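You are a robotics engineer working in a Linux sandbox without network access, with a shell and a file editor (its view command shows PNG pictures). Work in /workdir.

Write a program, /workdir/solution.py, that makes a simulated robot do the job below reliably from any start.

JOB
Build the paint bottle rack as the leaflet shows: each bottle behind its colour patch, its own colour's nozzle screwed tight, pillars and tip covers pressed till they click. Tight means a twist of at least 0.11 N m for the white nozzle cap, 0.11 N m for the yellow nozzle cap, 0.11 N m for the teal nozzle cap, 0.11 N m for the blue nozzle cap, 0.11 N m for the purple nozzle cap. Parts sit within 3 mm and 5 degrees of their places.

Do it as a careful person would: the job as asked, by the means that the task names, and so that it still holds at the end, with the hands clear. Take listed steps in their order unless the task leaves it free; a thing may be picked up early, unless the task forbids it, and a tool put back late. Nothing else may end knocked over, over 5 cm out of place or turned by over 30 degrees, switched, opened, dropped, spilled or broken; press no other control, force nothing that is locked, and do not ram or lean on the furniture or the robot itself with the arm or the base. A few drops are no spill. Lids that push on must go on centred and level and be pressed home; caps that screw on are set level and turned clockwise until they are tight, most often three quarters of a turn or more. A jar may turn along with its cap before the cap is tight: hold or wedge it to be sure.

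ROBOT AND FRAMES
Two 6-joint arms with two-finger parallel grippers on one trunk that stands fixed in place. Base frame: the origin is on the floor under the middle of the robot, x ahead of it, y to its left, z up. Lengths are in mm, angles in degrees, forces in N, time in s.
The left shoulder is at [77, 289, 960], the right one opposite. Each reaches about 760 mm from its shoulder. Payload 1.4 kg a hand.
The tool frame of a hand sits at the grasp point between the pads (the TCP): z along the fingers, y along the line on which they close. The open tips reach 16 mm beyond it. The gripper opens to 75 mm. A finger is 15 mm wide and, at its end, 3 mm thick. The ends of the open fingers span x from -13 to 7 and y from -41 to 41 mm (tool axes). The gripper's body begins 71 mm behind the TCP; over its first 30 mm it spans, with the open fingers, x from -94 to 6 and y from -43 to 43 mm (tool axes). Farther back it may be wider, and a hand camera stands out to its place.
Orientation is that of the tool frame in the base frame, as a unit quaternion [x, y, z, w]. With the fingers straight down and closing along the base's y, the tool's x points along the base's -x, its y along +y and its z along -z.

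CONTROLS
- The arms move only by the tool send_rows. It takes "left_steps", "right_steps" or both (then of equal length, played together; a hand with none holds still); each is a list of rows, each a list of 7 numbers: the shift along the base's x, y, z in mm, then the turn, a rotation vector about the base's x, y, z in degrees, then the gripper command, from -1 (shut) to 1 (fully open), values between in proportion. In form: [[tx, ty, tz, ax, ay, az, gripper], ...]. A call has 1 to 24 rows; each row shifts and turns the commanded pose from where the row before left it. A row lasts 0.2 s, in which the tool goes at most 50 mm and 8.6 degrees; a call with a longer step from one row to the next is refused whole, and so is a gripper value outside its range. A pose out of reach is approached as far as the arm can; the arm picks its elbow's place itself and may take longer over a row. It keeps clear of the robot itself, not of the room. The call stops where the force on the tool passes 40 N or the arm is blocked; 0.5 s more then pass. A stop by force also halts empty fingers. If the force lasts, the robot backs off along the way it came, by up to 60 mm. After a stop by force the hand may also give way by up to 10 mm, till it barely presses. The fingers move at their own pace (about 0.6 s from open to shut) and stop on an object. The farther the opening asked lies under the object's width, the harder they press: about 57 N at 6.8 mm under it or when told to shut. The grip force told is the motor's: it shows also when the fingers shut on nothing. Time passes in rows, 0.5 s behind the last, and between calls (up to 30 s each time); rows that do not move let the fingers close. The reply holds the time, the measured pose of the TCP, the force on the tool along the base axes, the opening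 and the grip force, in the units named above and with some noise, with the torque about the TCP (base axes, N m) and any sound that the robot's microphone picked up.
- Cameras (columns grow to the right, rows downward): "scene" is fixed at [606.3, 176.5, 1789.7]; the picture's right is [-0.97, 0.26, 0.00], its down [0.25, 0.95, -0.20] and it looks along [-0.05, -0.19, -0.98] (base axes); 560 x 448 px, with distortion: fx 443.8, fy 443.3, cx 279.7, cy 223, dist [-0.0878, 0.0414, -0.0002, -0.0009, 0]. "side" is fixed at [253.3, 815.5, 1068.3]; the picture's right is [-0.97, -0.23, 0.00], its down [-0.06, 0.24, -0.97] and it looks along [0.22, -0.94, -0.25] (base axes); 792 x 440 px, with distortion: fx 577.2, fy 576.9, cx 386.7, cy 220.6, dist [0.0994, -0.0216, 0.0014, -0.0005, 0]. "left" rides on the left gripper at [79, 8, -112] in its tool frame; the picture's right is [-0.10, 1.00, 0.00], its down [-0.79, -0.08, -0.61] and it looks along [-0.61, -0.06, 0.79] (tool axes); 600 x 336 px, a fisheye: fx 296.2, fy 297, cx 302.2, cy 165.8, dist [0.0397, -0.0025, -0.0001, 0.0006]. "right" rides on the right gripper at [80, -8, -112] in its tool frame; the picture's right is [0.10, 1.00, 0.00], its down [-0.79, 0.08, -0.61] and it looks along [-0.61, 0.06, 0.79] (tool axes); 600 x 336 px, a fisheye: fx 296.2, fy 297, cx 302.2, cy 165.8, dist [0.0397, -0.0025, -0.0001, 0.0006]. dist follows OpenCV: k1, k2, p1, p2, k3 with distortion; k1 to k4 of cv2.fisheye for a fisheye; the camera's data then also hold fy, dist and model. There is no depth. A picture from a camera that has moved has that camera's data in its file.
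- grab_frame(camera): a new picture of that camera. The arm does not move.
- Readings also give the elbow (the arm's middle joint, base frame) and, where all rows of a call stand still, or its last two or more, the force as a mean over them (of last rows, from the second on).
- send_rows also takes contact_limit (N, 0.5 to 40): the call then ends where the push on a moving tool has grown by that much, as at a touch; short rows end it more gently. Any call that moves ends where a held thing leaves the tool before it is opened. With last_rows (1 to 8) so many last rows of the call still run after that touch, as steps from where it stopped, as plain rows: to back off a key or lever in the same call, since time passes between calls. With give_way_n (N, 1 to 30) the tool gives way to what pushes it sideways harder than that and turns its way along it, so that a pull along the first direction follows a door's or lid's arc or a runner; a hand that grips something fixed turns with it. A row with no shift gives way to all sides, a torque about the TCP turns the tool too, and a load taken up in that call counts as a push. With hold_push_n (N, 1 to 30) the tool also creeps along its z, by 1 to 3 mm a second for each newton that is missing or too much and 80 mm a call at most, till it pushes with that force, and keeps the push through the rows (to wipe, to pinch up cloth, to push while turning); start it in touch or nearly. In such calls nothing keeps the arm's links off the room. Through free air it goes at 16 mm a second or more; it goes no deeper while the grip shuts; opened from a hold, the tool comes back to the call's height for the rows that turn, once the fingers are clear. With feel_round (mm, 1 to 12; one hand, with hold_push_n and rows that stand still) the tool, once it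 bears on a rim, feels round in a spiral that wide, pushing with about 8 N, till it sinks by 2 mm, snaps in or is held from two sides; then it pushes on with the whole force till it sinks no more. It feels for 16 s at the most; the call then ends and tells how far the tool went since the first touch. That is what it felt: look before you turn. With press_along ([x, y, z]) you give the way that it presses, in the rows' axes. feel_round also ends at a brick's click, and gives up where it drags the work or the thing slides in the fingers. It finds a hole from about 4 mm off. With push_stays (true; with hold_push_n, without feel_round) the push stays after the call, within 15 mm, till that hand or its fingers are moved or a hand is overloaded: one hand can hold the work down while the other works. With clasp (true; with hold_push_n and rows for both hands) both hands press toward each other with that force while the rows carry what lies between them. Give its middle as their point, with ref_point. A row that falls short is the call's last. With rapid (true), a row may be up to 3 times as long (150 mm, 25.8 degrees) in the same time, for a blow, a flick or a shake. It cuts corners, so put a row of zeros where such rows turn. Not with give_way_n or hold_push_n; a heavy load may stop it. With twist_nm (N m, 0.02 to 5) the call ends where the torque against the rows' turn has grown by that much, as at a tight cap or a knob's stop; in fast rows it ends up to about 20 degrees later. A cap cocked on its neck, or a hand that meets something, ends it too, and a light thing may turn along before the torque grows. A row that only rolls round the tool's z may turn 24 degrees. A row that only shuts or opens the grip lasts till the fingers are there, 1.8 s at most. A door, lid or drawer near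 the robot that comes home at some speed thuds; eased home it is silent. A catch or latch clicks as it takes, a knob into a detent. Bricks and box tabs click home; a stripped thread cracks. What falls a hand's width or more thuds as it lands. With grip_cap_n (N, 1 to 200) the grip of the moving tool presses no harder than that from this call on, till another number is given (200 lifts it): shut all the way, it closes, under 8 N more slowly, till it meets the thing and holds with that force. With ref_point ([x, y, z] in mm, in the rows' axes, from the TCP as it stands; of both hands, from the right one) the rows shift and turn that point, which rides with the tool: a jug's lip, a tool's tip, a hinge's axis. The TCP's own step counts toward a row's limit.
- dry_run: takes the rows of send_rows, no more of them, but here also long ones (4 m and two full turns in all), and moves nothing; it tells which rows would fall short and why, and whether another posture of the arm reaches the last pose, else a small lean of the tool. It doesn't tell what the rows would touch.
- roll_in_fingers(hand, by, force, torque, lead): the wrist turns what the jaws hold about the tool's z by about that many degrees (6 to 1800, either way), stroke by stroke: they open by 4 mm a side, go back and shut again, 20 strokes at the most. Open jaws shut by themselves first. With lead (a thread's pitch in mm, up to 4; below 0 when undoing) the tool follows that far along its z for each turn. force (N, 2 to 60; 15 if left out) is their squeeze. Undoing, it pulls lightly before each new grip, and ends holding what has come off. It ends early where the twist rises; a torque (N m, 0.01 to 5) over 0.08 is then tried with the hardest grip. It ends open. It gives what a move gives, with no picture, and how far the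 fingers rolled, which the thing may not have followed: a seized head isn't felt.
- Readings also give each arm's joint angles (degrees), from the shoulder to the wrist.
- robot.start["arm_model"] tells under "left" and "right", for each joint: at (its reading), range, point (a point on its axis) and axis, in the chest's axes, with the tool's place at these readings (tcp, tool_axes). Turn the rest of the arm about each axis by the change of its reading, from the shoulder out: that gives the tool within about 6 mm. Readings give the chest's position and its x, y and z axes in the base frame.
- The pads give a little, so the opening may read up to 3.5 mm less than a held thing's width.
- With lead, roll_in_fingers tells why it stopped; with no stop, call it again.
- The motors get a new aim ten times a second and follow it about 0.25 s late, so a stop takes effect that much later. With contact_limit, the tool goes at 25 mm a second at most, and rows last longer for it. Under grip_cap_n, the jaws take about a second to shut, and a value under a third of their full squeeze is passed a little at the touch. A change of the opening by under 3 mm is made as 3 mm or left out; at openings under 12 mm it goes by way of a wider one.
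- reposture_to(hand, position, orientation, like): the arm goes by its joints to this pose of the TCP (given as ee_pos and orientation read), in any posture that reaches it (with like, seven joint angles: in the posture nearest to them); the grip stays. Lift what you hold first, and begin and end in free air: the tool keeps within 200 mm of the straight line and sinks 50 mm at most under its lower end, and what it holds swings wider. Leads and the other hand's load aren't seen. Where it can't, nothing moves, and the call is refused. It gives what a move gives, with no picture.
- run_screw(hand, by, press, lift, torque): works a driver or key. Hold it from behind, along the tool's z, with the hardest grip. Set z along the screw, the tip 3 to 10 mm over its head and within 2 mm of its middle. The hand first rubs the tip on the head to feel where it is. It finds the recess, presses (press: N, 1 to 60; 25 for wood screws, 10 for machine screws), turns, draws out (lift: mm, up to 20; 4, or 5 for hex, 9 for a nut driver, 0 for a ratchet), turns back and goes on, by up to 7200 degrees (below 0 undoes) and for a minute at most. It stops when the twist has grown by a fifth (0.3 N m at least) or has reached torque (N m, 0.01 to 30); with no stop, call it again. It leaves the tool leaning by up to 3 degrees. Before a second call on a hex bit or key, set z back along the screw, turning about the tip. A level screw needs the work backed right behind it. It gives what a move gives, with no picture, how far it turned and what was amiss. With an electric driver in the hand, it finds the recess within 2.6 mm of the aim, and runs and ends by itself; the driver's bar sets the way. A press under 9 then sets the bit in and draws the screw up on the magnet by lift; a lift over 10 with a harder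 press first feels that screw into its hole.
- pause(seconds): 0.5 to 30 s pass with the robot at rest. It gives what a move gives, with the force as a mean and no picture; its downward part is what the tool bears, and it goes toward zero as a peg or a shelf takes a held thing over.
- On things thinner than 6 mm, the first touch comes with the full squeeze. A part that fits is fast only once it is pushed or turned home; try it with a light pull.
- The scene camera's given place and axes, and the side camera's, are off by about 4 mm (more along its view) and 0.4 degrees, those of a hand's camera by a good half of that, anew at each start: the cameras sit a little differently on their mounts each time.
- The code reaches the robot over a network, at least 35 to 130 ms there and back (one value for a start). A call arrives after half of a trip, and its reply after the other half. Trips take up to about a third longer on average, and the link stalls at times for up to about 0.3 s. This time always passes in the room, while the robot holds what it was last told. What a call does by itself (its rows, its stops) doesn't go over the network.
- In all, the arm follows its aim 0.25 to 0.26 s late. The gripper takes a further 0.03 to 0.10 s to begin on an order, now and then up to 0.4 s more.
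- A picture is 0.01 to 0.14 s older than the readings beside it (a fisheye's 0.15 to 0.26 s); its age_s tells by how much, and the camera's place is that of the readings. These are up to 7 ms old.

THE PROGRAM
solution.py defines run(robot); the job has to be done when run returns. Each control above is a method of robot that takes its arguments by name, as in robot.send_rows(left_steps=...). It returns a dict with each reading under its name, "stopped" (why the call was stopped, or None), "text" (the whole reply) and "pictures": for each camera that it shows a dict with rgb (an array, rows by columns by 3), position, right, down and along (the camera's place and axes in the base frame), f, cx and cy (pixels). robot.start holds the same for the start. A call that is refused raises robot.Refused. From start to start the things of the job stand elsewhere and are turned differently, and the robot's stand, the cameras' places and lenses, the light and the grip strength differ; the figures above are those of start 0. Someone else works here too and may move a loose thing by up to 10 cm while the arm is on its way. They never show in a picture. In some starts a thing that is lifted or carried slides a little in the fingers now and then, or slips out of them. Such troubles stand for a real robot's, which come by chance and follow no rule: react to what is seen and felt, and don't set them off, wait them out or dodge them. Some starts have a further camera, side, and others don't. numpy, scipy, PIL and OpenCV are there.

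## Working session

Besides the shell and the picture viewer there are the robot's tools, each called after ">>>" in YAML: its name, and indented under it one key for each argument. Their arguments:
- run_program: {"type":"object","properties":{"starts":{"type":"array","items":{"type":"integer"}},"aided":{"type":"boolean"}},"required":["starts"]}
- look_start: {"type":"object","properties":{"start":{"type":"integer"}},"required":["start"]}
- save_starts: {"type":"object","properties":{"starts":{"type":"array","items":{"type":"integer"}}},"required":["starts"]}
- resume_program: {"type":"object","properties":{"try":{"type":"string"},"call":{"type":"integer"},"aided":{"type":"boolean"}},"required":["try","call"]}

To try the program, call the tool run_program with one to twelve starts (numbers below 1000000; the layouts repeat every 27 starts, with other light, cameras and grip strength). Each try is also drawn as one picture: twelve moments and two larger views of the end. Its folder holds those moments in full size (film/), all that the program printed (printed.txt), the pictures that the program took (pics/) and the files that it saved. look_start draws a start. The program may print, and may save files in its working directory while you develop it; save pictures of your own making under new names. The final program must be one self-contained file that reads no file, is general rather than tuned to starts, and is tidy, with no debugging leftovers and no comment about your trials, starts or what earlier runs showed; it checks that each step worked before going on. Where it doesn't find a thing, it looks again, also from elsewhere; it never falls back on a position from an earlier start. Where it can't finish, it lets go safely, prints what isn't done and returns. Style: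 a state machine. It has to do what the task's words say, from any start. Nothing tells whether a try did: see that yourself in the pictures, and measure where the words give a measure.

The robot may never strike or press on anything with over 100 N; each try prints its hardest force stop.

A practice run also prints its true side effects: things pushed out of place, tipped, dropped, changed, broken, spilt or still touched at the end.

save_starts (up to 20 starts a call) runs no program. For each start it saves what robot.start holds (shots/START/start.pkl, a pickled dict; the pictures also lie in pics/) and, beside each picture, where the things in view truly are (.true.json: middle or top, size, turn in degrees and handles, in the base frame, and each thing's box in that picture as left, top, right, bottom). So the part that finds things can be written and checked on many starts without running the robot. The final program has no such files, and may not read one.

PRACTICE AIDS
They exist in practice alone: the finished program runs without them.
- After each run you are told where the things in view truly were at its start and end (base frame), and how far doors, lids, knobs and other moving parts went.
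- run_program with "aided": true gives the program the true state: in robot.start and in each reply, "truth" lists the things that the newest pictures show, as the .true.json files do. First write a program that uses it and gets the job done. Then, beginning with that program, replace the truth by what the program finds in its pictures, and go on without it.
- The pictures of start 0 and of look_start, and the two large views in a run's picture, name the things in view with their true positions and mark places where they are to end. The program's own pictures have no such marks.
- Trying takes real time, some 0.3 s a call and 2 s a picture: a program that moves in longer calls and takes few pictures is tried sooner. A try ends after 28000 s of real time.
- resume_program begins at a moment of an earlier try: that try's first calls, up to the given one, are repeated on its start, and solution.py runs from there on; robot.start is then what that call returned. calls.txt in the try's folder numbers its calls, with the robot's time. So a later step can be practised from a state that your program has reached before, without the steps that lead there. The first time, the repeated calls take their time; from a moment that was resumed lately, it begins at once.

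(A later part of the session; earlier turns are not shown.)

```bash
cd /workdir/dev/src; cat f_sight.py
```

```text
HUES = {  # direction and half-width in degrees, and least strength, of a colour's difference from the table's
    "yellow": (277, 14, 0.3), "teal": (170, 18, 0.25), "blue": (121, 14, 0.3), "purple": (77, 19, 0.2), "wood": (316, 24, 0.085)}
NOISE = np.random.default_rng(0).normal(size=(1500, 6))


def ramp(value, low, high):
    return np.clip((value - low) / (high - low), 0, 1)


class View:
    """A picture, the frame from which it was taken, and the part of it that the arms leave free."""

    def __init__(self, picture, number, frame, arms, hulls):
        self.rgb = picture["rgb"].astype(np.float32)
        self.focal = np.array([picture["f"], picture["fy"]])
        self.centre = np.array([picture["cx"], picture["cy"]])
        self.distortion, self.is_fisheye = picture["dist"], picture["model"] == "fisheye"
        self.number, self.frame, self.arms = number, frame, arms
        free = np.pad(np.ones(np.array(self.rgb.shape[:2]) - 2, np.uint8), 1)
        for corners in hulls:
            self.blank(free, corners)
        self.room = cv2.distanceTransform(free, cv2.DIST_L2, 3)
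        self.glare = cv2.erode((self.rgb.min(2) > 243).astype(np.uint8), np.ones((3, 3)))
        self.gradient = np.dstack(np.gradient(cv2.GaussianBlur(np.log(self.rgb[..., 2] + 30), (0, 0), 1.0)))
        self.mask_out([])
        self.tints = self.find_tints()

    @property
    def pose(self):
        return self.frame.pose

    def pixels(self, local):
        """Where points in the camera's frame show."""
        across = np.hypot(local[..., :1], local[..., 1:2]) + 1e-9
        angle = np.arctan2(across, local[..., 2:])
        if self.is_fisheye:
            bent = angle * np.polyval([*self.distortion[::-1], 1], np.minimum(angle, 1.5) ** 2)
        else:
            flat = np.tan(np.minimum(angle, 0.9))
            bent = flat * np.polyval([*self.distortion[1::-1], 1], flat ** 2)
        return local[..., :2] / across * bent * self.focal + self.centre

    def project(self, points):
        return self.pixels(self.pose.inv()(points))

    def blank(self, mask, local):
        cv2.fillConvexPoly(mask, cv2.convexHull(self.pixels(local).round().astype(np.int32)), 0)

    def mask_out(self, solids):
        """Leave what these solids cover out of the tally of tints."""
        mask, back = (self.room > 2.5).astype(np.uint8), self.pose.inv()
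        for solid in solids + self.arms:
            corners = back(solid.corners())
            if corners[:, 2].min() > 10:
                self.blank(mask, corners)
        self.open = cv2.erode(mask, np.ones((3, 3)))

    def sample(self, image, pixels):
        return cv2.remap(image, pixels.astype(np.float32), None, cv2.INTER_LINEAR)

    def find_tints(self):
        """For each pixel and tint, how well they agree; colours are taken relative to the table's."""
        logs = np.log(cv2.GaussianBlur(self.rgb, (0, 0), 0.7) + 6)
        at = self.project(np.mgrid[280:620:10, -300:300:10, TABLE:TABLE + 1].reshape(3, -1).T)[None]
        samples = self.sample(logs, at)[0, self.sample(self.open, at)[0] > 0]
        if len(samples) < 50:
            samples = logs[self.open > 0][::20]
        light = samples[samples[:, 1] >= np.percentile(samples[:, 1], 30)]
        warmth = light[:, 0] - light[:, 2]
        ground = np.median(light[warmth >= np.percentile(warmth, 40)], 0)
        red, green, blue = cv2.split(logs - ground)
        strength, hue = cv2.cartToPolar(red - green, blue - green, angleInDegrees=True)
        tints = {name: ramp(abs(hue - way), width + 5, width - 3) * ramp(strength, 0.7 * least, 1.3 * least)
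                 for name, (way, width, least) in HUES.items()}
        coolness = blue - red - 0.12 * green
        tints["dark"] = ramp(coolness, 0.1, 0.25) * ramp(coolness + 0.4 * green, 0.35, 0.2) * ramp(abs(hue - 118), 45, 30)
        coded = np.clip(128 + 300 * coolness * self.open, 0, 255).astype(np.uint8)
        light = ramp(green - 1.5 * coolness, -0.95, -0.7) * ramp(strength, 0.36, 0.26)
        cooler = coolness - (cv2.medianBlur(coded, 61) - 128.0) / 300
        shaded = np.log(cv2.medianBlur(self.rgb[..., 1].astype(np.uint8), 61) + 6.0) - logs[..., 1]
        shading = np.maximum(ramp(abs(shaded), 0.06, 0.2), ramp(cv2.blur(np.linalg.norm(self.gradient, axis=2), (5, 5)), 0.008, 0.025))
        tints["white"] = np.maximum(light * np.maximum(ramp(cooler, 0.02, 0.08), 0.6 * shading), 0.2 * self.glare)
        tints["hollow"] = ramp(shaded, 0.5, 0.9)
        tints["pale"] = ramp(coolness, 0.04, 0.12) * light
        tints["bare"] = 1 - tints["pale"]
        return (255 * np.stack([tints[name] for name in TINTS])).astype(np.uint8)

    def agreement(self, spots, poses):
        """For an array of poses of a shape: how many of its spots show their tint, and how many show at all."""
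        local = self.pose.inv() @ poses
        facing = (unit(local.inv().p[:, None] - spots[:, :3]) * spots[:, 3:6]).sum(-1) > 0.15
        facing |= ~spots[:, 3:6].any(1)
        at = np.clip(self.pixels(local(spots[:, :3])).round(), 0, np.array(self.room.shape[::-1]) - 1).astype(int)
        shown = facing * self.open[at[..., 1], at[..., 0]].astype(np.float32)
        return (shown * self.tints[spots[:, 6].astype(int), at[..., 1], at[..., 0]]).sum(1) / 255, shown.sum(1)

    def crispness(self, shape, poses):
        """For nearby poses of one orientation: how many points of the shape's edges lie on edges, and how many show at all."""
        local = self.pose.inv() @ poses
        middle = local[len(local.p) // 2]
        points, along = (a[::2] for a in shape.edges(middle.inv().p)[:2])
        tangent = unit(self.pixels(middle(points + along)) - self.pixels(middle(points)))
        at = self.pixels(local(points))
        gradient, shown = self.sample(self.gradient, at), self.sample(self.open, at)
        across = np.maximum(abs((gradient * tangent * [1, -1]).sum(-1)) - abs((gradient * tangent[:, ::-1]).sum(-1)), 0)
        return (shown * across / (across + 0.015)).sum(1), shown.sum(1, dtype=float)

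    def unhidden(self, points, solids, margin=1.0):
        free = np.ones(len(points), bool)
        if len(points):
            middle = points.mean(0)
            size, sight = np.linalg.norm(points - middle, axis=1).max(), self.pose.p - middle
            for solid in solids + self.arms:
                offset = solid.pose.p - middle
                aside = offset - sight * np.clip(offset @ sight / (sight @ sight), 0, 1)
                if aside @ aside < (size + solid.size + margin) ** 2:
                    free &= ~solid.hides(points, self.pose.p, margin)
        return free


def hand_hulls(opening):
    """Corners of convex pieces that fill what a hand's camera sees of the hand, in tool axes."""
    hulls = [[[x, y, z] for x in (-94, 9) for y in np.linspace(-46, 46, 7) for z in (-62, -88)]]
    for side, pair in itertools.product((-1, 1), zip(FINGER, np.vstack([FINGER[1:], [-88, -92, 26]]))):
        hulls.append([[x, side * (opening / 2 + y), z] for z, back, thick in pair for x in (back, FINGER_EDGE) for y in (0, thick)])
    return hulls


def likeness(views, spots, poses, doubt=3.0):
    """The share of a shape's spots that show their tint in the pictures, for an array of poses."""
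    agreeing, shown = np.sum([view.agreement(spots, poses) for view in views], 0)
    return (agreeing + 0.2 * doubt) / (shown + doubt)


def crispness(views, shape, poses):
    crisp, shown = np.sum([view.crispness(shape, poses) for view in views], 0)
    return crisp / (shown + 10)


def hunt(score, mean, root, count, rounds=4):
    """Search by sampling for the best score under a unit normal prior."""
    for i in range(rounds):
        trials = np.vstack([mean, mean + np.roll(NOISE[:count], i, 1) @ root.T])
        best = trials[np.argsort(0.5 * (trials ** 2).sum(1) - score(trials))[:24]]
        mean, root = best[:12].mean(0), np.linalg.cholesky(1.5 * np.cov(best.T) + 1e-8 * np.eye(6))
    return best[0]


class Edges:
    """The edges that a shape should show in a picture, and the steps in colour that lie across them."""

    def __init__(self, view, shape, pose, solids, reach, is_own=False):
        local = view.pose.inv() @ pose
        points, along, out, steps = shape.edges(local.inv().p)
        room = view.room + 5 if is_own else view.room
        at = view.pixels(local(points))
        keep = (view.sample(room, at[None])[0] > 3) & (view.sample(view.glare, at[None])[0] == 0) if len(at) else np.zeros(0, bool)
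        keep[keep] = view.unhidden(pose(points[keep]), solids)
        points, along, out, steps, self.at = (a[keep] for a in (points, along, out, steps, at))
        moves = np.stack([view.pixels(local(points + 0.1 * e)) - self.at for e in np.eye(3)], 1) / 0.1
        tangent = unit(np.einsum("nk,nkc->nc", along, moves))
        self.normal = tangent[:, ::-1] * [-1, 1]
        self.normal *= np.sign(np.einsum("nk,nkc,nc->n", out, moves, self.normal))[:, None]
        gradient = np.einsum("nkc,nc->nk", moves, self.normal)
        self.slope = np.hstack([gradient, np.radians(np.cross(points, gradient))])
        offsets = np.arange(-reach - 1.5, reach + 1.6, 0.5)
        self.strength = np.zeros((0, len(offsets) - 4))
        if len(points):
            grid = self.at[:, None] + offsets[:, None] * self.normal[:, None]
            profile = sum(view.sample(view.rgb, grid + t * tangent[:, None]) for t in (-1, 0, 1)) / 3
            rise = profile[:, 4:] + profile[:, 3:-1] - profile[:, 1:-3] - profile[:, :-4]
            strength = np.where(steps.any(1)[:, None], np.einsum("nkc,nc->nk", rise, steps), np.linalg.norm(rise, axis=2))
            self.strength = np.maximum(strength, 0) * (view.sample(room, grid[:, 2:-2]) > 2)


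class Match:
    """Lays a shape on its colours and edges in some pictures, near where it is expected.

    The covariance is that of steps of the shape's frame from there; the solids may hide it. The support
    is the share of its edges that were found; the merit allows for those that a wide search finds by chance.
    """

    def __init__(self, views, shape, pose, covariance, solids, is_own=False):
        values, vectors = np.linalg.eigh(covariance)
        root = vectors * np.sqrt(np.maximum(values, 0))

        def edges_at(point, reach):
            self.pose = pose @ stepped(root @ point)
            self.edges = [Edges(view, shape, self.pose, solids, reach, is_own) for view in views]
            return np.vstack([e.slope for e in self.edges]), np.vstack([e.strength for e in self.edges])

        point = np.zeros(6)
        slope, strength = edges_at(point, 8)
        self.expected, self.count, self.support, self.merit = len(slope), 0, 0.0, 0.0
        if self.expected < 8:
            return
        self.blur = np.sqrt(((slope @ root) ** 2).sum(1).mean())
        if self.blur > 2.5 and len(shape.spots):
            point = hunt(lambda trials: 30 * likeness(views, shape.spots, pose @ stepped(trials @ root.T)),
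                         point, 1.3 * np.eye(6), 1500 if self.blur > 10 else 150)
            slope, strength = edges_at(point, 8)
        if self.blur > 0.7 and len(slope):
            evidence, start, A = strength / (strength.max(1, keepdims=True) + 25), point, slope @ root

            def score(trials):
                index = np.clip(2 * (trials - start) @ A.T + 17.5, 0, 34).astype(int)
                return 25 * evidence[np.arange(len(slope)), index].mean(1)

            point = hunt(score, point, np.linalg.cholesky(np.linalg.inv(np.eye(6) + A.T @ A / (9 * len(A)))), 400)
        for reach in (2.5, 1.5, 1.5):
            slope, strength = edges_at(point, reach)
            point = self.settle(point, root, slope, strength, reach)
        self.step = root @ point
        self.pose = pose @ stepped(self.step)
        if self.count >= 10 and point @ point < 20:
            self.merit = self.support - 0.025 * min(self.blur, 4)

    def settle(self, point, root, slope, strength, reach):
        """Least squares on the nearest clear edges; the whole outline may swell or shrink by some tenths of a pixel and of a millimetre."""
        before, peak, after = strength[:, :-2], strength[:, 1:-1], strength[:, 2:]
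        offsets = np.arange(-reach, reach + 0.1, 0.5)
        valid = (peak >= before) & (peak >= after) & (peak > 16)
        index = np.arange(len(peak)), (valid * np.sqrt(peak) * np.exp(-0.5 * (offsets / reach) ** 2)).argmax(1)
        self.shift = offsets[index[1]] + 0.25 * (before - after)[index] / ((before + after - 2 * peak)[index] - 1e-6)
        self.found = valid[index]
        slope = np.c_[slope, 0.3 * np.hypot(1, np.linalg.norm(slope[:, :3], axis=1))][self.found]
        shift = self.shift[self.found] + slope[:, :6] @ root @ point
        A, x = np.c_[slope[:, :6] @ root, slope[:, 6]], np.r_[point, 0]
        for scale in np.geomspace(reach / 1.5, reach / 3.5, 5):
            weight = 8 / np.sqrt(len(A) + 4) / (1 + ((shift - A @ x) / scale) ** 2)
            x = np.linalg.solve(A.T @ (weight[:, None] * A) + np.eye(7), A.T @ (weight * shift))
        information, pull = slope.T @ (weight[:, None] * slope), slope.T @ (weight * shift)
        share = information[:6, 6] / (information[6, 6] + 1)
        self.information, self.pull = information[:6, :6] - np.outer(share, information[6, :6]), pull[:6] - share * pull[6]
        self.expected, self.count = len(peak), int((abs(shift - A @ x) < 0.8).sum())
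        self.support = self.count / max(self.expected, 1)
        return x[:6]
```

```bash
cd /workdir/dev/src; cat gg_table.py m_job.py
```

```text
DECK_REST = [box(-25, 25, -170, 170, -14, 0)] + [box(-42, 42, y - 12, y + 12, -14, 0) for y in (-93, 93)]
SEARCH_AREA = np.mgrid[200:860:4, -500:500:4].astype(float)


def best_views(views, point):
    """Up to six of the pictures that show a place from near by."""
    def worth(view):
        at = view.project(point + 12 * NOISE[:20, :3] * [1, 1, 0.3])
        return view.sample(view.open, at[None]).mean() * view.focal[0] / np.linalg.norm(view.pose.p - point)

    return sorted(views, key=worth)[-6:]


class Table:
    """Everything known about the things on the table, and the recent pictures of them."""

    def __init__(self, belief):
        self.belief = belief
        self.base, self.leaflet, self.deck = (Thing(belief, kind) for kind in (BASE, LEAFLET, DECK))
        self.things = [self.base, self.leaflet, self.deck]
        for kind, colours in ((BOTTLE, COLOURS[::-1]), (PILLAR, [None] * 4), (CAP, COLOURS[::-1]), (COVER, COLOURS[::-1])):
            self.things += [Thing(belief, kind, colour) for colour in colours]
        self.deck_rest, self.ground = [], []
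        self.views, self.view_count = [], 0
        self.viewpoints = [Frame(belief, Pose()) for _ in range(18)]

    def of(self, kind, colour=None):
        return [thing for thing in self.things if thing.kind is kind and colour in (None, thing.colour)]

    def solids(self, *without):
        return self.deck_rest + [solid for thing in self.things if thing.known and thing not in without for solid in thing.solids()]

    def obstacles(self, *without):
        """What an arm has to keep clear of, with room for the tall things that have not been found yet."""
        solids = self.solids(*without) + [TRUNK]
        if not self.ground:
            solids.append(box(140, 900, -600, 600, 0, TABLE + 112))
        if self.base.known and not self.leaflet.known:
            solids.append(box(0, 25, -320, 320, 0, 275).at(self.base.pose @ Pose([62, 0, TABLE - BASE_TOP], about(1, 33))))
        return solids

    def free_spots(self, thing):
        """Clear places on the table among those where parts have stood, the roomiest first."""
        hull = cv2.convexHull(np.float32(self.ground))
        grid = np.mgrid[200:700:15, -420:420:15].reshape(2, -1).T.astype(float)
        grid = grid[[cv2.pointPolygonTest(hull, tuple(point), True) > 20 for point in grid]]
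        points = np.c_[grid, np.full(len(grid), TABLE + 10)]
        room = gaps(points[:, None], self.solids(thing), 60.0)
        distance = np.min([np.linalg.norm(grid - shoulder(hand)[:2], axis=1) for hand in SIDE], 0)
        score = np.where(room > 28 + thing.kind.radius / 2, room - 0.1 * abs(distance - 400) - 0.04 * abs(grid[:, 1]), -np.inf)
        while score.max() > -np.inf:
            spot = grid[score.argmax()]
            score[np.linalg.norm(grid - spot, axis=1) < 70] = -np.inf
            yield spot

    def add_view(self, picture, camera, arms, hulls=()):
        frame = self.viewpoints[self.view_count % len(self.viewpoints)]
        frame.take_after(camera)
        self.view_count += 1
        self.views = [view for view in self.views if view.frame is not frame] + [View(picture, self.view_count, frame, arms, hulls)]
        return self.views[-1]

    def lose(self, thing):
        """Forget where a part is; only the latest picture and later ones count in the search for it."""
        thing.take_after(thing)
        thing.known, thing.missed_since = False, thing.missed_since or self.view_count

    def measure(self, thing, view, solids):
        """Take in what a picture shows of a known part; tells whether it is there, or None if the picture cannot tell."""
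        def match_with(leeway):
            covariance = self.belief.between(thing, view.frame) + leeway ** 2 * thing.leeway()
            return Match([view], thing.shape, thing.pose, covariance, solids)

        match, leeway = match_with(0), 0
        if match.expected < 12:
            return None
        doubtful, least, lead, more = (0.7, 0.55, 0.08, -np.inf) if thing.parent is None else (0.55, 0.62, 0.18, 6)
        for wider in (3, 8) if thing.is_held else (3,):
            other = match_with(wider) if match.merit < doubtful else match
            if other.merit > max(least, match.merit + lead) and other.count >= match.count + more:
                match, leeway = other, wider
        for attempt in range(3):
            if match.merit < 0.5:
                break
            thing.loosen(leeway * (attempt == 0))
            settled = match.blur < 6 or attempt == 2 or np.linalg.norm(match.step[3:]) < 0.7
            self.belief.update(thing, view.frame, match.information, match.pull, settled)
            if settled:
                return True
            match = match_with(0)
        view.mask_out(solids)
        agreeing, shown = view.agreement(thing.shape.spots, thing.pose[None])
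        return False if match.support < 0.5 and agreeing[0] < 0.3 * (shown[0] - 8) else None

    def observe(self, view):
        """Measure all known parts in a picture, the large ones first; tells which are there and which are clearly not."""
        solids = {thing: thing.solids() for thing in self.things if thing.known}
        verdicts = {True: [], False: [], None: []}
        for thing in solids:
            if thing is not self.leaflet:
                thing.loosen(0.15 if thing.parent is None else 0.05)
                others = [solid for other in solids if other is not thing for solid in solids[other]]
                verdicts[self.measure(thing, view, self.deck_rest + others)].append(thing)
        for thing in verdicts[True]:
            thing.missed_since, thing.seen_in = None, view.number
        return verdicts[True], verdicts[False]

    def find_base(self, view):
        """Find the base with an arm whose errors are not known yet."""
        base = self.base
        poses, = next(self.guesses(base, [view]))
        pose = poses[likeness([view], base.shape.spots, poses, 8).argmax()]
        match = Match([view], base.shape, pose, scatter(pose, [6, 6, 20, 3, 3, 2], pose), [])
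        if match.support > 0.6 and match.count > 60:
            base.put(pose, 25)
            self.belief.update(base, view.frame, match.information, match.pull, False)

    def peaks(self, thing, views):
        """Places on the table over which the pictures show a part's colour, as a blob of its size."""
        kind, score = thing.kind, -1.0
        tint = int(thing.shape.spots[0, 6])
        for height in {min(kind.radius, kind.length / 2), kind.length / 2}:
            points = np.stack([*SEARCH_AREA, np.full(SEARCH_AREA[0].shape, TABLE + height)], -1)
            tinted, shown = 0.0, 0.6
            for view in views:
                at = view.project(points)
                tinted, shown = tinted + view.sample(view.tints[tint] * view.open, at) / 255, shown + view.sample(view.open, at)
            size = 0.2 * kind.radius + 0.4
            (xx, xy), (_, yy) = map(np.gradient, np.gradient(cv2.GaussianBlur(tinted / shown, (0, 0), size)))
            score = np.maximum(score, size ** 2 * (-xx - yy - 0.8 * np.hypot(xx - yy, 2 * xy)))
        for _ in range(8):
            spot = SEARCH_AREA.reshape(2, -1)[:, score.argmax()]
            if score.max() < 0.02:
                break
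            score[np.hypot(*(SEARCH_AREA - spot[:, None, None])) < 8 + kind.radius] = 0
            yield spot

    def guesses(self, thing, views):
        """For each likely place of a part, some arrays of poses in which it may rest there."""
        kind = thing.kind
        if kind is LEAFLET:
            behind = kind.resting(*lattice(range(55, 115, 5), range(-140, 141, 4), range(-6, 7, 2)), 0)
            yield [self.base.pose.shifted(-BASE_TOP * UP) @ behind]
        elif kind in (BASE, DECK):
            yield [kind.resting(*lattice(range(200, 760, 6), range(-220, 221, 12), range(-10, 11, 5)), 0)]
        else:
            offsets = np.linspace(-1, 1, 13) * min(18, 4 + kind.length / 4)
            for x, y in self.peaks(thing, views):
                yield [kind.resting(*lattice(x + offsets, y + offsets), yaw, tilt)
                       for tilt in kind.rests for yaw in range(0, 360 if tilt % 180 else max(kind.period, 1), 15)]

    def rate(self, thing, pose, spread, views, solids):
        """Match a part closely near a resting pose; tells how well it fits, and where."""
        covariance = scatter(pose, spread * thing.kind.sliding, Pose(pose(thing.kind.middle)))
        match = Match(views, thing.shape, pose, covariance, solids)
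        alike = likeness(views, thing.shape.spots, match.pose[None])[0]
        if thing is not self.deck and gaps(match.pose(thing.shape.solids[0].pose.p)[None, None], solids)[0] < 0.7 * min(thing.kind.radius, 8):
            return 0.0, pose
        return match.count / (match.expected + 12) + 0.3 * (alike - 0.65) - 0.08 * (pose.R[2, 2] < -0.3), match.pose

    def likelier_way(self, thing, pose, views, solids):
        """A round part's pose as it is or turned end for end, whichever explains more edges."""
        def worth(way):
            match = Match(views, thing.shape, way, scatter(way, 1.5 * thing.kind.sliding, Pose(way(thing.kind.middle))), solids)
            return match.count - 0.5 * (match.expected - match.count) + 15 * len(views) * likeness(views, thing.shape.spots, match.pose[None])[0]

        other = pose.turned(turn(180 * pose.R[:, 1]), pose(thing.shape.solids[0].pose.p))
        may_rest = round(angle_between(other.R[:, 2], UP) / 90) * 90 in thing.kind.rests
        return other if may_rest and worth(other) > worth(pose) + 2 + 4 * len(views) * (other.R[2, 2] < -0.5) else pose

    def check_way(self, thing):
        """Turn a loose part end for end if the pictures since it came to rest say so."""
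        solids = self.solids(thing)
        views = best_views(self.views_since(thing.rests_since, solids), thing.centre)[-4:]
        way = self.likelier_way(thing, thing.pose, views, solids)
        if way is not thing.pose:
            thing.put(way, 1)

    def views_since(self, number, solids):
        recent = [view for view in self.views if view.number >= number]
        for view in recent:
            view.mask_out(solids)
        return recent

    def candidates(self, thing, arrays, recent, solids):
        """The likeliest poses at one place: how well each fits, the pose, and the pictures used."""
        shape, is_large = thing.shape, len(arrays) == 1
        views = recent if is_large else best_views(recent, arrays[0].p.mean(0))[-4:]
        likeliest = []
        for poses in arrays:
            score = likeness(views, shape.spots, poses, 3.0 * len(views)) + (0 if is_large else 1.5 * crispness(views, shape, poses))
            likeliest.append((score.max(), poses[score.argmax()]))
        likeliest.sort(key=lambda entry: -entry[0])
        for score, pose in likeliest[:3]:
            if score > 0.85 * likeliest[0][0]:
                views = best_views(recent, pose.p)
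                yield *self.rate(thing, pose, 5 if is_large else 2.5, views, solids), views

    def search(self, thing, least=0.5):
        """Look for a part in the pictures taken since it was missed; tells whether it was found."""
        solids = self.solids(thing)
        recent, found = self.views_since(thing.missed_since, solids), [(0.0, None, [])]
        for arrays in self.guesses(thing, recent):
            for score, pose, views in self.candidates(thing, arrays, recent, solids):
                is_far = thing.seen_in and np.linalg.norm((pose.p - thing.pose.p)[:2]) > 150
                found.append((score - 0.1 * is_far, pose, views))
            found.sort(key=lambda entry: -entry[0])
            if found[0][0] > 0.78:
                break
        score, pose, views = found[0]
        if views and thing.kind in (PILLAR, COVER):
            pose = self.likelier_way(thing, pose, views, solids)
        if score > least:
            thing.rests_since, thing.seen_in = thing.missed_since, self.view_count
            thing.put(pose, 2)
            for view in views:
                self.measure(thing, view, solids)
            if thing is self.deck and not self.deck_rest:
                self.deck_rest = [solid.at(thing.pose) for solid in DECK_REST]
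        return score > least

    def search_all(self):
        """Look for all parts that are not known, taking the clearest finds first."""
        for _, group in itertools.groupby(self.things, lambda thing: thing.kind):
            group = list(group)
            for least in (0.68, 0.5) if len(group) > 1 else (0.45,):
                for thing in group:
                    if not thing.known:
                        self.search(thing, least)
MOST_TROUBLES = 12


class Job:
    """The state machine: each state is a method that returns the next one, and any trouble leads to recover."""

    def __init__(self, robot):
        self.robot, self.hands = robot, Fitter(robot)
        self.table = table = self.hands.table
        base = table.base
        bottles, caps, covers = ({colour: table.of(kind, colour)[0] for colour in COLOURS} for kind in (BOTTLE, CAP, COVER))
        self.stages = [
            [Step(table.of(PILLAR), base, stud) for stud in STUDS[:2]],
            [Step(table.of(PILLAR), base, stud) for stud in STUDS[2:]],
            [Step([table.deck], base, PILLAR_BODY * UP)],
            [Step([bottles[colour]], base, SLOTS[colour] * Y) for colour in COLOURS],
            [Step([caps[colour]], bottles[colour], CAP_SEAT * UP) for colour in COLOURS],
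            [Step([covers[colour]], caps[colour], 30 * UP) for colour in COLOURS]]
        self.step, self.leg, self.arm = self.stages[0][0], None, self.hands.arms[0]

    def run(self, state):
        while state:
            try:
                state = state()
            except (Trouble, self.robot.Refused) as trouble:
                print(f"{state.__name__}: {trouble}")
                self.step.troubles += 1
                state = self.recover if self.step.troubles < MOST_TROUBLES + 3 else self.report

    def pending(self):
        """The steps of the first stage that is not complete."""
        return next(filter(None, ([step for step in stage if not step.is_done] for stage in self.stages)), [])

    def survey(self):
        self.hands.survey()
        for thing in self.table.things:
            if not thing.known:
                self.hands.find(thing)
        return self.choose

    def choose(self):
        """Take the easiest of the steps that are due, or go on with the part that is under way."""
        steps = sorted(self.pending(), key=lambda step: step is not self.step)
        if not steps:
            return self.finish
        self.step, plans = steps[0], []
        self.hands.look_over_table()
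        if self.table.base.missed_since:
            self.hands.find(self.table.base)
        for step in steps:
            loose = [thing for thing in step.things if thing.parent is None]
            for thing in sorted(loose, key=lambda thing: (thing is not step.thing, np.linalg.norm(thing.centre - step.seat.p))):
                if thing.missed_since is not None:
                    self.step, step.thing = step, thing
                    return self.find
                if not plans or min(plan[0].cost for plan in plans) > 4 * LEG_COST:
                    leg = self.plan(step, thing)
                    plans += [(leg, step, thing)] if leg else []
        if not plans:
            return self.make_room
        self.leg, self.step, self.step.thing = min(plans, key=lambda plan: plan[0].cost)
        return self.take

    def plan(self, step, thing, *without):
        spots = self.table.free_spots(thing) if thing.kind is not DECK else []
        return plan_leg(self.hands.arms, thing, step.seat, self.table.obstacles(thing, *without), spots, step.shunned)

    def make_room(self):
        """With no way to fit a part, look at it again from near by; after that, move a loose part that is in the way."""
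        step, thing, table = self.step, self.step.thing, self.table

        def distance(point):
            return min(np.linalg.norm(point[:2] - place[:2]) for place in (thing.centre, step.seat.p))

        near = [other for kind in (BOTTLE, PILLAR, CAP, COVER) for other in table.of(kind)
                if other is not thing and other.known and other.parent is None and distance(other.centre) < 150]
        if step.troubles % 2:
            for other in sorted(near, key=lambda other: (self.plan(step, thing, other) is None, distance(other.centre))):
                spots = (spot for spot in table.free_spots(other) if distance(spot) > 120)
                self.leg = plan_move(self.hands.arms, other, table.obstacles(other), spots)
                if self.leg and step.troubles < MOST_TROUBLES:
                    step.troubles += 2
                    return self.take
        thing.missed_since = table.view_count + 1
        self.hands.find(thing)
        raise Trouble(f"no way to fit the {thing}")

    def find(self):
        self.hands.find(self.step.thing)
        return self.choose

    def take(self):
        leg, self.arm = self.leg, self.leg.arm
        self.step.shunned.append(leg.take)
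        self.hands.approach(leg)
        if not self.hands.confirm(leg.arm, leg.thing):
            self.step.shunned.pop()
            raise Trouble(f"the {leg.thing} is not as it was")
        self.hands.grasp(leg)
        self.hands.lift(leg.arm)
        return self.fit if leg.stop.is_seat else self.set_down

    def set_down(self):
        thing = self.leg.thing
        spots = itertools.chain([self.leg.stop.pose(thing.kind.middle)[:2]], self.table.free_spots(thing))
        self.hands.set_down(self.arm, spots, self.leg.give)
        self.step.shunned.pop()
        return self.choose

    def put_back(self):
        """Put a part down that could not be fitted or placed as planned."""
        thing = self.hands.load(self.arm)
        if thing.kind is DECK:
            self.hands.set_down(self.arm, [self.table.deck_rest[0].pose.p[:2]], self.leg.take)
        else:
            self.hands.set_down(self.arm, self.table.free_spots(thing), self.arm.pose)
        return self.choose

    def fit(self):
        self.hands.fit(self.arm, self.step)
        return self.check

    def check(self):
        """See that the part sits in its place; if it does not, it is a loose part again."""
        step, thing, fit = self.step, self.step.thing, FITS[self.step.thing.kind]
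        sits = self.hands.sits(self.arm, step)
        is_in = sits is not False or not thing.missed_since and np.linalg.norm(step.off.p[:2]) < 3
        if step.is_loose and is_in and step.presses < 2:
            return self.press_again
        if not (sits or sits is None and fit.clicks):
            thing.take_after(thing)
            step.presses = 0
            raise Trouble(f"the {thing} does not sit in its place")
        if thing.kind is CAP and step.local.p[2] > CAP_TIGHT:
            return self.screw
        step.is_done = True
        return self.choose

    def press_again(self):
        self.step.presses += 1
        self.arm = self.hands.press_again(self.step)
        return self.check

    def screw(self):
        self.arm = self.hands.screw(self.step)
        return self.check

    def recover(self):
        """Get the hands free and clear, and go on from what the table shows."""
        for arm in self.hands.arms:
            self.hands.withdraw(arm)
            if self.hands.load(arm):
                self.arm = arm
                return self.put_back
        if self.step.troubles >= MOST_TROUBLES:
            return self.finish
        if not self.table.ground:
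            return self.survey
        return self.choose if self.step.is_done or self.step.thing.parent is None else self.check

    def finish(self):
        for arm in self.hands.arms:
            self.hands.park(arm)
        return self.report

    def report(self):
        steps = list(itertools.chain(*self.stages))
        faults = [f"the {step.thing} is not fitted" for step in steps if not step.is_done]
        faults += [f"the {step.thing} was pressed but not heard to click" for step in steps if step.is_done and step.is_loose]
        print("Not done: " + "; ".join(faults) if faults else "The rack is built.")


def run(robot):
    job = Job(robot)
    job.run(job.survey)
```

```bash
cd /workdir/dev/src; cat j_hands.py
```

```text
FIRST_LOOKS = [(520, -30, 20, 15), (600, 0, 30, 30), (480, 0, 40, 5), (560, 60, 35, 20)]
SURVEY = {  # what to look at, from the middle of the base, and the azimuth, lean and distance of the look
    "right": [(-160, -40, 0, -5, 330), (-70, -120, 65, 12, 330), (-20, 20, 25, 35, 330), (50, -240, 45, 18, 300),
              (80, -250, 0, 8, 300), (-100, -240, -45, 12, 300), (-100, -260, 0, -8, 300), (-60, -60, -15, 22, 350)],
    "left": [(-60, 30, -20, 15, 420), (-70, 120, -65, 12, 370), (-20, -20, -25, 35, 370), (50, 240, -45, 18, 340),
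             (-100, 240, 45, 12, 340), (-100, 260, 0, -8, 340), (-60, 60, 15, 22, 390)]}


class Hands:
    """Looking, travelling, taking and setting down: what both arms do for every part."""

    def __init__(self, robot):
        self.robot, self.belief = robot, Belief()
        self.table = Table(self.belief)
        self.arms = [Arm(robot, self.belief, hand) for hand in SIDE]
        scene = robot.start["pictures"]["scene"]
        R = Rotation.from_matrix(np.transpose([scene["right"], scene["down"], scene["along"]])).as_matrix()
        self.scene_camera = Frame(self.belief, Pose(scene["position"], R), None, [3, 3, 5, 0.35, 0.35, 0.35])

    def other(self, arm):
        return self.arms[1 - self.arms.index(arm)]

    def nearest_arm(self, point):
        return self.arms[int(point[1] < 0)]

    def load(self, arm):
        """The part in an arm's hand, if any."""
        return next((thing for thing in self.table.things if thing.parent is arm.model), None)

    def travel(self, arm, goal):
        thing = self.load(arm)
        solids = self.table.obstacles(thing) + self.other(arm).solids()
        arm.follow(route(arm, goal, max(arm.opening, arm.asked_opening), solids, thing and thing.local(thing.corners())))
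        arm.settle()

    def park(self, arm):
        side = SIDE[arm.hand]
        goal = Pose([250, 410 * side, 1020], hand_rotation(25 * side, 15))
        if np.linalg.norm(arm.pose.p - goal.p) > 40:
            self.travel(arm, goal)

    def picture(self, arm):
        picture = self.robot.grab_frame(camera=arm.hand)["pictures"][arm.hand]
        hulls = map(arm.model.camera.local.inv(), hand_hulls(arm.opening + (arm.grip == -1)))
        return self.table.add_view(picture, arm.model.camera, self.other(arm).solids(), hulls)

    def look(self, arm):
        """Measure the parts in a new picture of a hand's camera; tells which of them it shows.

        A picture in which much is amiss is taken a second time before it is believed.
        """
        table = self.table
        shown, missing = table.observe(self.picture(arm))
        if table.base in missing or len(missing) > 1 + len(shown) // 3:
            table.views.pop()
            arm.settle()
            shown, missing = table.observe(self.picture(arm))
        self.follow_up(missing)
        return shown

    def look_over_table(self):
        picture = self.robot.grab_frame(camera="scene")["pictures"]["scene"]
        view = self.table.add_view(picture, self.scene_camera, self.arms[0].solids() + self.arms[1].solids())
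        self.follow_up(self.table.observe(view)[1])

    def follow_up(self, missing):
        """Note which parts the last picture lacks, and search it for the loose ones."""
        table, before = self.table, self.table.base.pose
        for thing in missing:
            thing.missed_since = thing.missed_since or table.view_count
            if thing.parent is None:
                table.search(thing, 0.62)
        if np.linalg.norm(table.base.pose.p - before.p) > 8:
            raise Trouble("the rack has moved")

    def go_to_see(self, arm, target, azimuth, lean, distance):
        self.park(self.other(arm))
        goal = viewpoint(arm, target, azimuth, lean, distance, self.table.obstacles() + self.other(arm).solids())
        arm.asked_opening = 75.0
        self.travel(arm, goal)

    def see_fingers(self, arm, view):
        """Learn from the outline of the open fingers how the camera sits on the hand."""
        match = Match([view], fingers_shape(), arm.pose, self.belief.between(arm.model, view.frame), [], True)
        if match.support > 0.6 and arm.opening > 74:
            self.belief.update(arm.model, view.frame, 0.2 * match.information, 0.2 * match.pull)

    def survey(self):
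        """Look at the table from many sides, which also teaches the errors of both arms, and find the parts."""
        table = self.table
        for arm in self.arms:
            arm.resync()
        for (x, y, azimuth, lean), arm in itertools.product(FIRST_LOOKS, self.arms[::-1]):
            if not table.base.known:
                self.go_to_see(arm, np.array([x, -SIDE[arm.hand] * y, TABLE]), -SIDE[arm.hand] * azimuth, lean, 420)
                view = self.picture(arm)
                table.find_base(view)
                table.observe(view)
        if not table.base.known:
            raise Trouble("the base is nowhere to be seen")
        for arm in self.arms[::-1]:
            for x, y, *way in SURVEY[arm.hand]:
                with contextlib.suppress(Trouble):
                    self.go_to_see(arm, table.base.pose.p + [x, y, -12], *way)
                    self.look(arm)
                    self.see_fingers(arm, table.views[-1])
            self.park(arm)
        self.look_over_table()
        table.search_all()
        table.ground = [thing.centre[:2] for thing in table.things if thing.known]

    def find(self, thing):
        """Look for a part from one place after another, first where it was or where its like are."""
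        table = self.table
        alike = [other.centre for other in table.of(thing.kind) if other.known and other.parent is None]
        centre = thing.centre if thing.seen_in else np.mean(alike or [table.base.pose.p], 0)
        targets = table.base.pose.p + np.transpose(lattice((-220, -80, 80), (-300, -170, 0, 170, 300), [-12]))
        targets = [centre] * 2 + sorted(targets, key=lambda target: np.linalg.norm(target - centre))
        if not thing.known and table.search(thing, 0.6):
            return
        for count, target in enumerate(targets):
            arm = self.nearest_arm(target)
            with contextlib.suppress(Trouble):
                azimuth = heading(target - shoulder(arm.hand)) + 25 * (-1) ** count
                self.go_to_see(arm, np.r_[target[:2], TABLE], azimuth, -5, 260)
                self.look(arm)
                if thing.missed_since is None or count and table.search(thing, 0.6 if count < 5 else 0.5):
                    return
        raise Trouble(f"the {thing} is nowhere to be seen")

    def confirm(self, arm, thing):
        """Look at a loose part from near by; tells whether it is about where and as it was thought to be."""
        table, before, seen_in = self.table, thing.pose, thing.seen_in
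        thing.loosen(0.7)
        self.look(arm)
        if thing.seen_in == seen_in and not thing.missed_since:
            thing.missed_since = table.view_count
            if not table.search(thing, 0.55) and table.view_count - seen_in < 3:
                thing.missed_since = None
        if thing.missed_since:
            table.lose(thing)
        elif thing.kind in (PILLAR, COVER):
            table.check_way(thing)
        return thing.known and np.linalg.norm(before.p - thing.pose.p) < 12 and angle_between(before.R[:, 2], thing.pose.R[:, 2]) < 12

    def approach(self, leg):
        self.park(self.other(leg.arm))
        leg.arm.asked_opening = HOLDS[leg.thing.kind].openings[leg.hold]
        self.travel(leg.arm, leg.take.shifted(HOVER * UP))

    def grasp(self, leg):
        """Lower the open fingers round a part and close them on it."""
        thing, arm, holds = leg.thing, leg.arm, HOLDS[leg.thing.kind]
        goal, opening = like(thing, holds.tools[leg.hold], leg.take), holds.openings[leg.hold]
        if pose_costs(arm, goal[None], opening - 3, self.table.obstacles(thing), HOVER, 0.6, 1.5)[0] == np.inf:
            raise Trouble(f"no room to take the {thing}")
        tips = Pose(TIP), goal @ Pose(TIP)
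        arm.move(goal.shifted(12 * UP), step=12, rest=0)
        arm.line_up(*tips, [0.2, 0.2, 0.2], 10, 1.2)
        arm.lower(*tips)
        if np.linalg.norm(arm.miss(*tips)[0][:3]) > 3.5:
            arm.line_up(*tips, [0.2, 0.2, 0.2], 0, 1.5)
        if np.linalg.norm(arm.miss(*tips)[0][:3]) > 6:
            raise Trouble(f"the fingers do not get to the {thing}")
        held, is_askew = arm.pose.inv() @ thing.pose, leg.hold >= holds.straight
        arm.set_opening(0, 15 if is_askew else holds.squeeze)
        is_square = abs(arm.opening + 1 - 2 * thing.kind.radius) < (1.5 if is_askew else 3)
        if not (is_square or is_askew and 2 < arm.opening < opening - 5):
            thing.loosen(3)
            raise Trouble(f"the fingers did not close on the {thing}")
        thing.put(arm.pose @ (centred(held, thing.kind, thing.pose.inv() @ goal) if is_square else held), 1, arm.model)
        arm.held_width = arm.opening

    def lift(self, arm):
        holds = HOLDS[self.load(arm).kind]
        arm.weight = holds.weight
        arm.rise(max(HOVER, holds.rise))
        self.see_load(arm)

    def see_load(self, arm):
        """Measure how a part sits in the fingers; it may have slid."""
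        thing = self.load(arm)
        if not arm.is_holding:
            raise Trouble(f"the {thing} has slipped from the fingers")
        self.look(arm)

    def let_go(self, arm, rise):
        arm.weight = 0.0
        arm.relax()
        arm.set_opening(min(arm.opening + 10, 75))
        arm.rise(rise)

    def set_down(self, arm, spots, wish):
        """Put the held part on the table, to be taken again in another way."""
        thing, table = self.load(arm), self.table
        goal = resting_place(arm, thing, spots, wish, table.obstacles(thing))
        self.travel(arm, goal.shifted(30 * UP))
        self.see_load(arm)
        goal = resting_place(arm, thing, [(goal @ thing.local)(thing.kind.middle)[:2]], goal, table.obstacles(thing))
        if thing.kind is not DECK and gaps((goal @ thing.local)(thing.corners()[None]), table.solids(thing))[0] < 8:
            raise Trouble(f"something is where the {thing} was to go")
        arm.move(goal.shifted(8 * UP), step=10, rest=0)
        arm.line_up(thing.local, goal @ thing.local, [0.3, 0.3, 0.1], 7, 2.0)
        arm.lower(Pose(), goal.shifted(-0.7 * UP))
        thing.put(thing.kind.settled(thing.pose), 2.5)
        thing.rests_since = table.view_count + 1
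        self.let_go(arm, HOVER)
        self.look(arm)
        if thing.seen_in < table.view_count:
            table.lose(thing)

    def withdraw(self, arm):
        """Take a hand up and away from whatever it touches; a part that it no longer holds is lost."""
        thing = self.load(arm)
        if thing and arm.is_holding:
            arm.relax()
            arm.rise(HOLDS[thing.kind].rise)
            return
        if thing:
            self.table.lose(thing)
        if arm.grip == -1:
            self.let_go(arm, HOVER)
        elif arm.pose.p[2] < TABLE + 160:
            arm.rise(30)


def like(thing, hold, planned):
    """The tool's pose for a hold, turned about a round part's axis so as to stay near the one planned."""
    tools = thing.pose @ spin(np.arange(0, 360, thing.kind.period or 1)) @ hold
    return tools[(tools.R * planned.R).sum((1, 2)).argmax()]


def centred(held, kind, hold):
    """A part's pose in the tool once the fingers have closed on it and squared it up."""
    grip = hold(TIP) * [0, kind is DECK, 1]
    if kind.period:
        across = held.R[:, abs(held.R[1]).argmax()]
        R = swing(across, Y * np.sign(across[1]))
    else:
        R = swing(held.R[:, 2], held.R[:, 2] * [1, 0, 1])
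    held = held.turned(R, held(grip))
    return held.shifted(-held(grip)[1] * Y)
```

```bash
cd /workdir/dev/src; cat k_fitting.py
```

```text
CAP_SEAT, CAP_TIGHT, CAP_LEAD = 99.5, 95.0, 3.0
TIGHT_TWIST = 0.2
GAP = 7.0
OFFSETS = [(0, 0), (0, 0), (2.5, 0), (-2.5, 0), (0, 2), (0, -2), (4.5, 0), (-4.5, 0)]  # away from the camera, and across


class Fit:
    """How a kind of part goes in.

    The heights above its seat are those at which it first touches, below which it has caught its place and is worth
    a firmer push, and below which it is in. The play is how far it may then seem to stand aside; the weights are those
    of its turns when lining up.
    """

    def __init__(self, heights, play, weights, clicks):
        (self.touch, self.caught, self.inside), self.play, self.weights, self.clicks = heights, play, weights, clicks


FITS = {PILLAR: Fit((11.5, 10.8, 8.7), 5.5, [0.15, 0.15, 0], True), DECK: Fit((11.8, 10.5, 7.5), 5.5, [0.8, 0.3, 2.8], False),
        BOTTLE: Fit((50.0, 48.5, 45.0), 12, [0.3, 0.3, 0.5], False), CAP: Fit((9.3, 7.5, 5.5), 7, [0.15, 0.15, 0], False),
        COVER: Fit((12.5, 0.0, 4.5), 5.5, [0.15, 0.15, 0], True)}


class Step:
    """One part to be fitted: the parts that will do, what it goes on, and where on that."""

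    def __init__(self, things, parent, place):
        self.things, self.parent, self.local = things, parent, Pose(place)
        self.thing, self.is_done, self.is_loose = things[0], False, False
        self.troubles, self.presses, self.shunned = 0, 0, []

    @property
    def seat(self):
        return self.parent.pose @ self.local

    @property
    def off(self):
        """The part's pose from its seat."""
        return self.seat.inv() @ self.thing.pose


class Fitter(Hands):
    """Putting parts in their places."""

    def offer(self, arm, step):
        """Bring the held part over its seat; tells the turn about the seat's axis that suits the arm."""
        thing, holds = step.thing, HOLDS[step.thing.kind]
        spins = spin(np.arange(0, 360, thing.kind.period or 5))
        tools = step.seat @ spins @ thing.local.inv()
        costs = fitting_costs(arm, holds, tools, self.table.obstacles(thing), 3, 2)
        if costs.min() == np.inf:
            raise Trouble(f"the {thing} cannot be fitted as it is held")
        self.travel(arm, tools[costs.argmin()].shifted((FITS[thing.kind].touch + GAP + 12) * UP))
        return spins[costs.argmin()]

    def aim(self, arm, step, turned, offset):
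        """Line the held part up just over its first touch, till a picture shows that it is."""
        thing, fit = step.thing, FITS[step.thing.kind]
        for count in range(6):
            self.see_load(arm)
            if thing.missed_since:
                raise Trouble(f"the {thing} does not show in the fingers")
            goal = (step.seat @ turned).shifted(fit.touch * UP + offset)
            if not arm.correction(thing.local, goal, fit.weights, GAP, 0.8 + 0.1 * count).any():
                break
            if np.linalg.norm(goal.p + GAP * UP - thing.pose.p) > 7:
                arm.move((goal @ thing.local.inv()).shifted((GAP + 2) * UP), step=8, rest=0)
            arm.line_up(thing.local, goal, fit.weights, GAP, 0.55)
        return goal

    def enter(self, arm, step):
        """Lower the held part till it goes in; after a miss, try again a little aside."""
        thing, fit, turned = step.thing, FITS[step.thing.kind], self.offer(arm, step)
        for offset in OFFSETS:
            goal = self.aim(arm, step, turned, about(2, arm.azimuth)[:, :2] @ offset * (fit.play / 5.5) ** 0.5)
            arm.dip(thing.local, goal, 4)
            for force in (3, 8):
                arm.press(goal.shifted(-8 * UP) @ thing.local.inv(), thing.local.p, force)
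                self.table.base.loosen(0.5)
                step.parent.loosen(0.7)
                self.see_load(arm)
                aside, height = np.linalg.norm(step.off.p[:2]), step.off.p[2]
                if arm.has_clicked or height < fit.inside and aside < fit.play:
                    return turned
                if height > fit.caught or aside > fit.play:
                    break
            arm.relax()
            arm.rise(goal.p[2] + GAP + 2 - thing.pose.p[2])
        raise Trouble(f"the {thing} does not go in")

    def push(self, arm, step, turned):
        """Push the held part harder and harder, till it clicks or is down, the wrist is at its limit, or the hand strays."""
        thing, clicks = step.thing, FITS[step.thing.kind].clicks
        seated, most = step.seat @ turned @ thing.local.inv(), min(arm.most_force(thing.local.p), 31)
        if thing.kind is BOTTLE:
            arm.move(seated.shifted(3 * UP), step=8, is_free=False)
        for force in np.r_[7:most - 1:3, most] if clicks else (2, 4, 7):
            if arm.has_clicked or np.linalg.norm(step.off.p[:2]) > 15 or step.off.p[2] < (-15 if clicks else 1):
                break
            arm.press(seated, thing.local.p, force)

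    def press_home(self, arm, step, turned):
        """Push a part that has entered its place down and let go of it; only one that sticks high up is drawn out again."""
        with contextlib.suppress(Trouble):
            self.push(arm, step, turned)
        if step.off.p[2] > 12 and not arm.has_clicked:
            raise Trouble(f"the {step.thing} does not go home")
        step.is_loose = FITS[step.thing.kind].clicks and not arm.has_clicked
        step.thing.put(step.seat @ turned, 2, step.parent)
        self.table.base.loosen(1.5)
        step.parent.loosen(1)
        self.let_go(arm, HOLDS[step.thing.kind].rise)

    def fit(self, arm, step):
        arm.has_clicked = False
        self.press_home(arm, step, self.enter(arm, step))

    def press_again(self, step):
        """Take a part that has not clicked with a steeper hand, which can push harder."""
        leg = plan_press(self.arms, step.thing, self.table.obstacles(step.thing))
        self.approach(leg)
        self.look(leg.arm)
        self.grasp(leg)
        leg.arm.has_clicked = False
        self.press_home(leg.arm, step, spin(heading(step.off.R[:, 0])))
        return leg.arm

    def sits(self, arm, step):
        """Whether a part sits in its place; None if no picture tells, even from farther off."""
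        thing = step.thing
        for azimuth in (None, 0, 30, -30):
            if azimuth is not None:
                self.go_to_see(arm, thing.centre, heading(thing.centre - shoulder(arm.hand)) + azimuth, 35, 240)
            is_shown = thing in self.look(arm)
            if is_shown and np.linalg.norm(step.off.p) < 2.7 and angle_between(step.off.R[:, 2], UP) < 4:
                return True
        return False if is_shown or thing.missed_since else None

    def stroke(self, arm, cap, lean, start, end, force, **options):
        """Grip a cap at one azimuth and turn it toward another; tells the clockwise angle made and whether a twist ended it."""
        back = np.linspace(arm.azimuth, start, 2 + int(abs(start - arm.azimuth) / 7))[1:]
        arm.follow(arm.model.joints(stroke_tools(cap, back, lean)), rest=2)
        self.look(arm)
        arm.line_up(Pose(TIP), stroke_tools(cap, start, lean) @ Pose(TIP), [0.1, 0.1, 0.02], 0, 1.5)
        arm.set_opening(0, force)
        if abs(arm.opening + 1 - 2 * CAP.radius) > 3:
            raise Trouble(f"the fingers did not close on the {cap}")
        before = arm.azimuth
        azimuths = np.linspace(before, before + end - start, 3 + int(abs(end - start) / 7))[1:]
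        is_stopped = arm.follow(arm.model.joints(stroke_tools(cap, azimuths, lean)), is_free=False, **options)
        angle = before - arm.azimuth
        cap.parent.loosen(2)
        self.table.base.loosen(0.7)
        arm.set_opening(STROKE_OPENING)
        return angle, is_stopped

    def screw(self, step):
        """Turn a seated cap clockwise till two strokes in a row meet the twist of a tight cap, then square its bottle up."""
        cap, bottle = step.thing, step.parent
        arm, lean, azimuths = stroke_plan(self.arms, cap, self.table.obstacles(cap, bottle))
        middle = azimuths[len(azimuths) // 2]
        self.park(self.other(arm))
        arm.asked_opening = STROKE_OPENING
        self.travel(arm, stroke_tools(cap, middle, lean).shifted(25 * UP))
        self.look(arm)
        arm.move(stroke_tools(cap, middle, lean), step=8, rest=0)
        turned, stops = 0.0, 0
        while stops < 2:
            if turned > 1500:
                raise Trouble(f"the {cap} does not get tight")
            force = 24 + max(turned - 800, 0) / 40
            angle, is_stopped = self.stroke(arm, cap, lean, middle if stops else azimuths[0], azimuths[-1], force, twist_nm=TIGHT_TWIST)
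            turned += angle
            stops = is_stopped * (1 + stops * (angle < 35))
            cap.put(bottle.pose @ Pose(max(cap.local.p[2] - CAP_LEAD * angle / 360, CAP_TIGHT) * UP), 0.6, bottle)
        step.local = Pose(CAP_TIGHT * UP)
        for _ in range(2):
            self.look(arm)
            askew = wrap(heading(bottle.local.R[:, 0]), 90)
            if askew > -2.5:
                break
            self.stroke(arm, cap, lean, arm.azimuth, arm.azimuth - askew, 15)
            bottle.put(bottle.pose @ spin(-askew), 1.5, bottle.parent)
        cap.loosen(2)
        arm.rise(25)
        return arm
```

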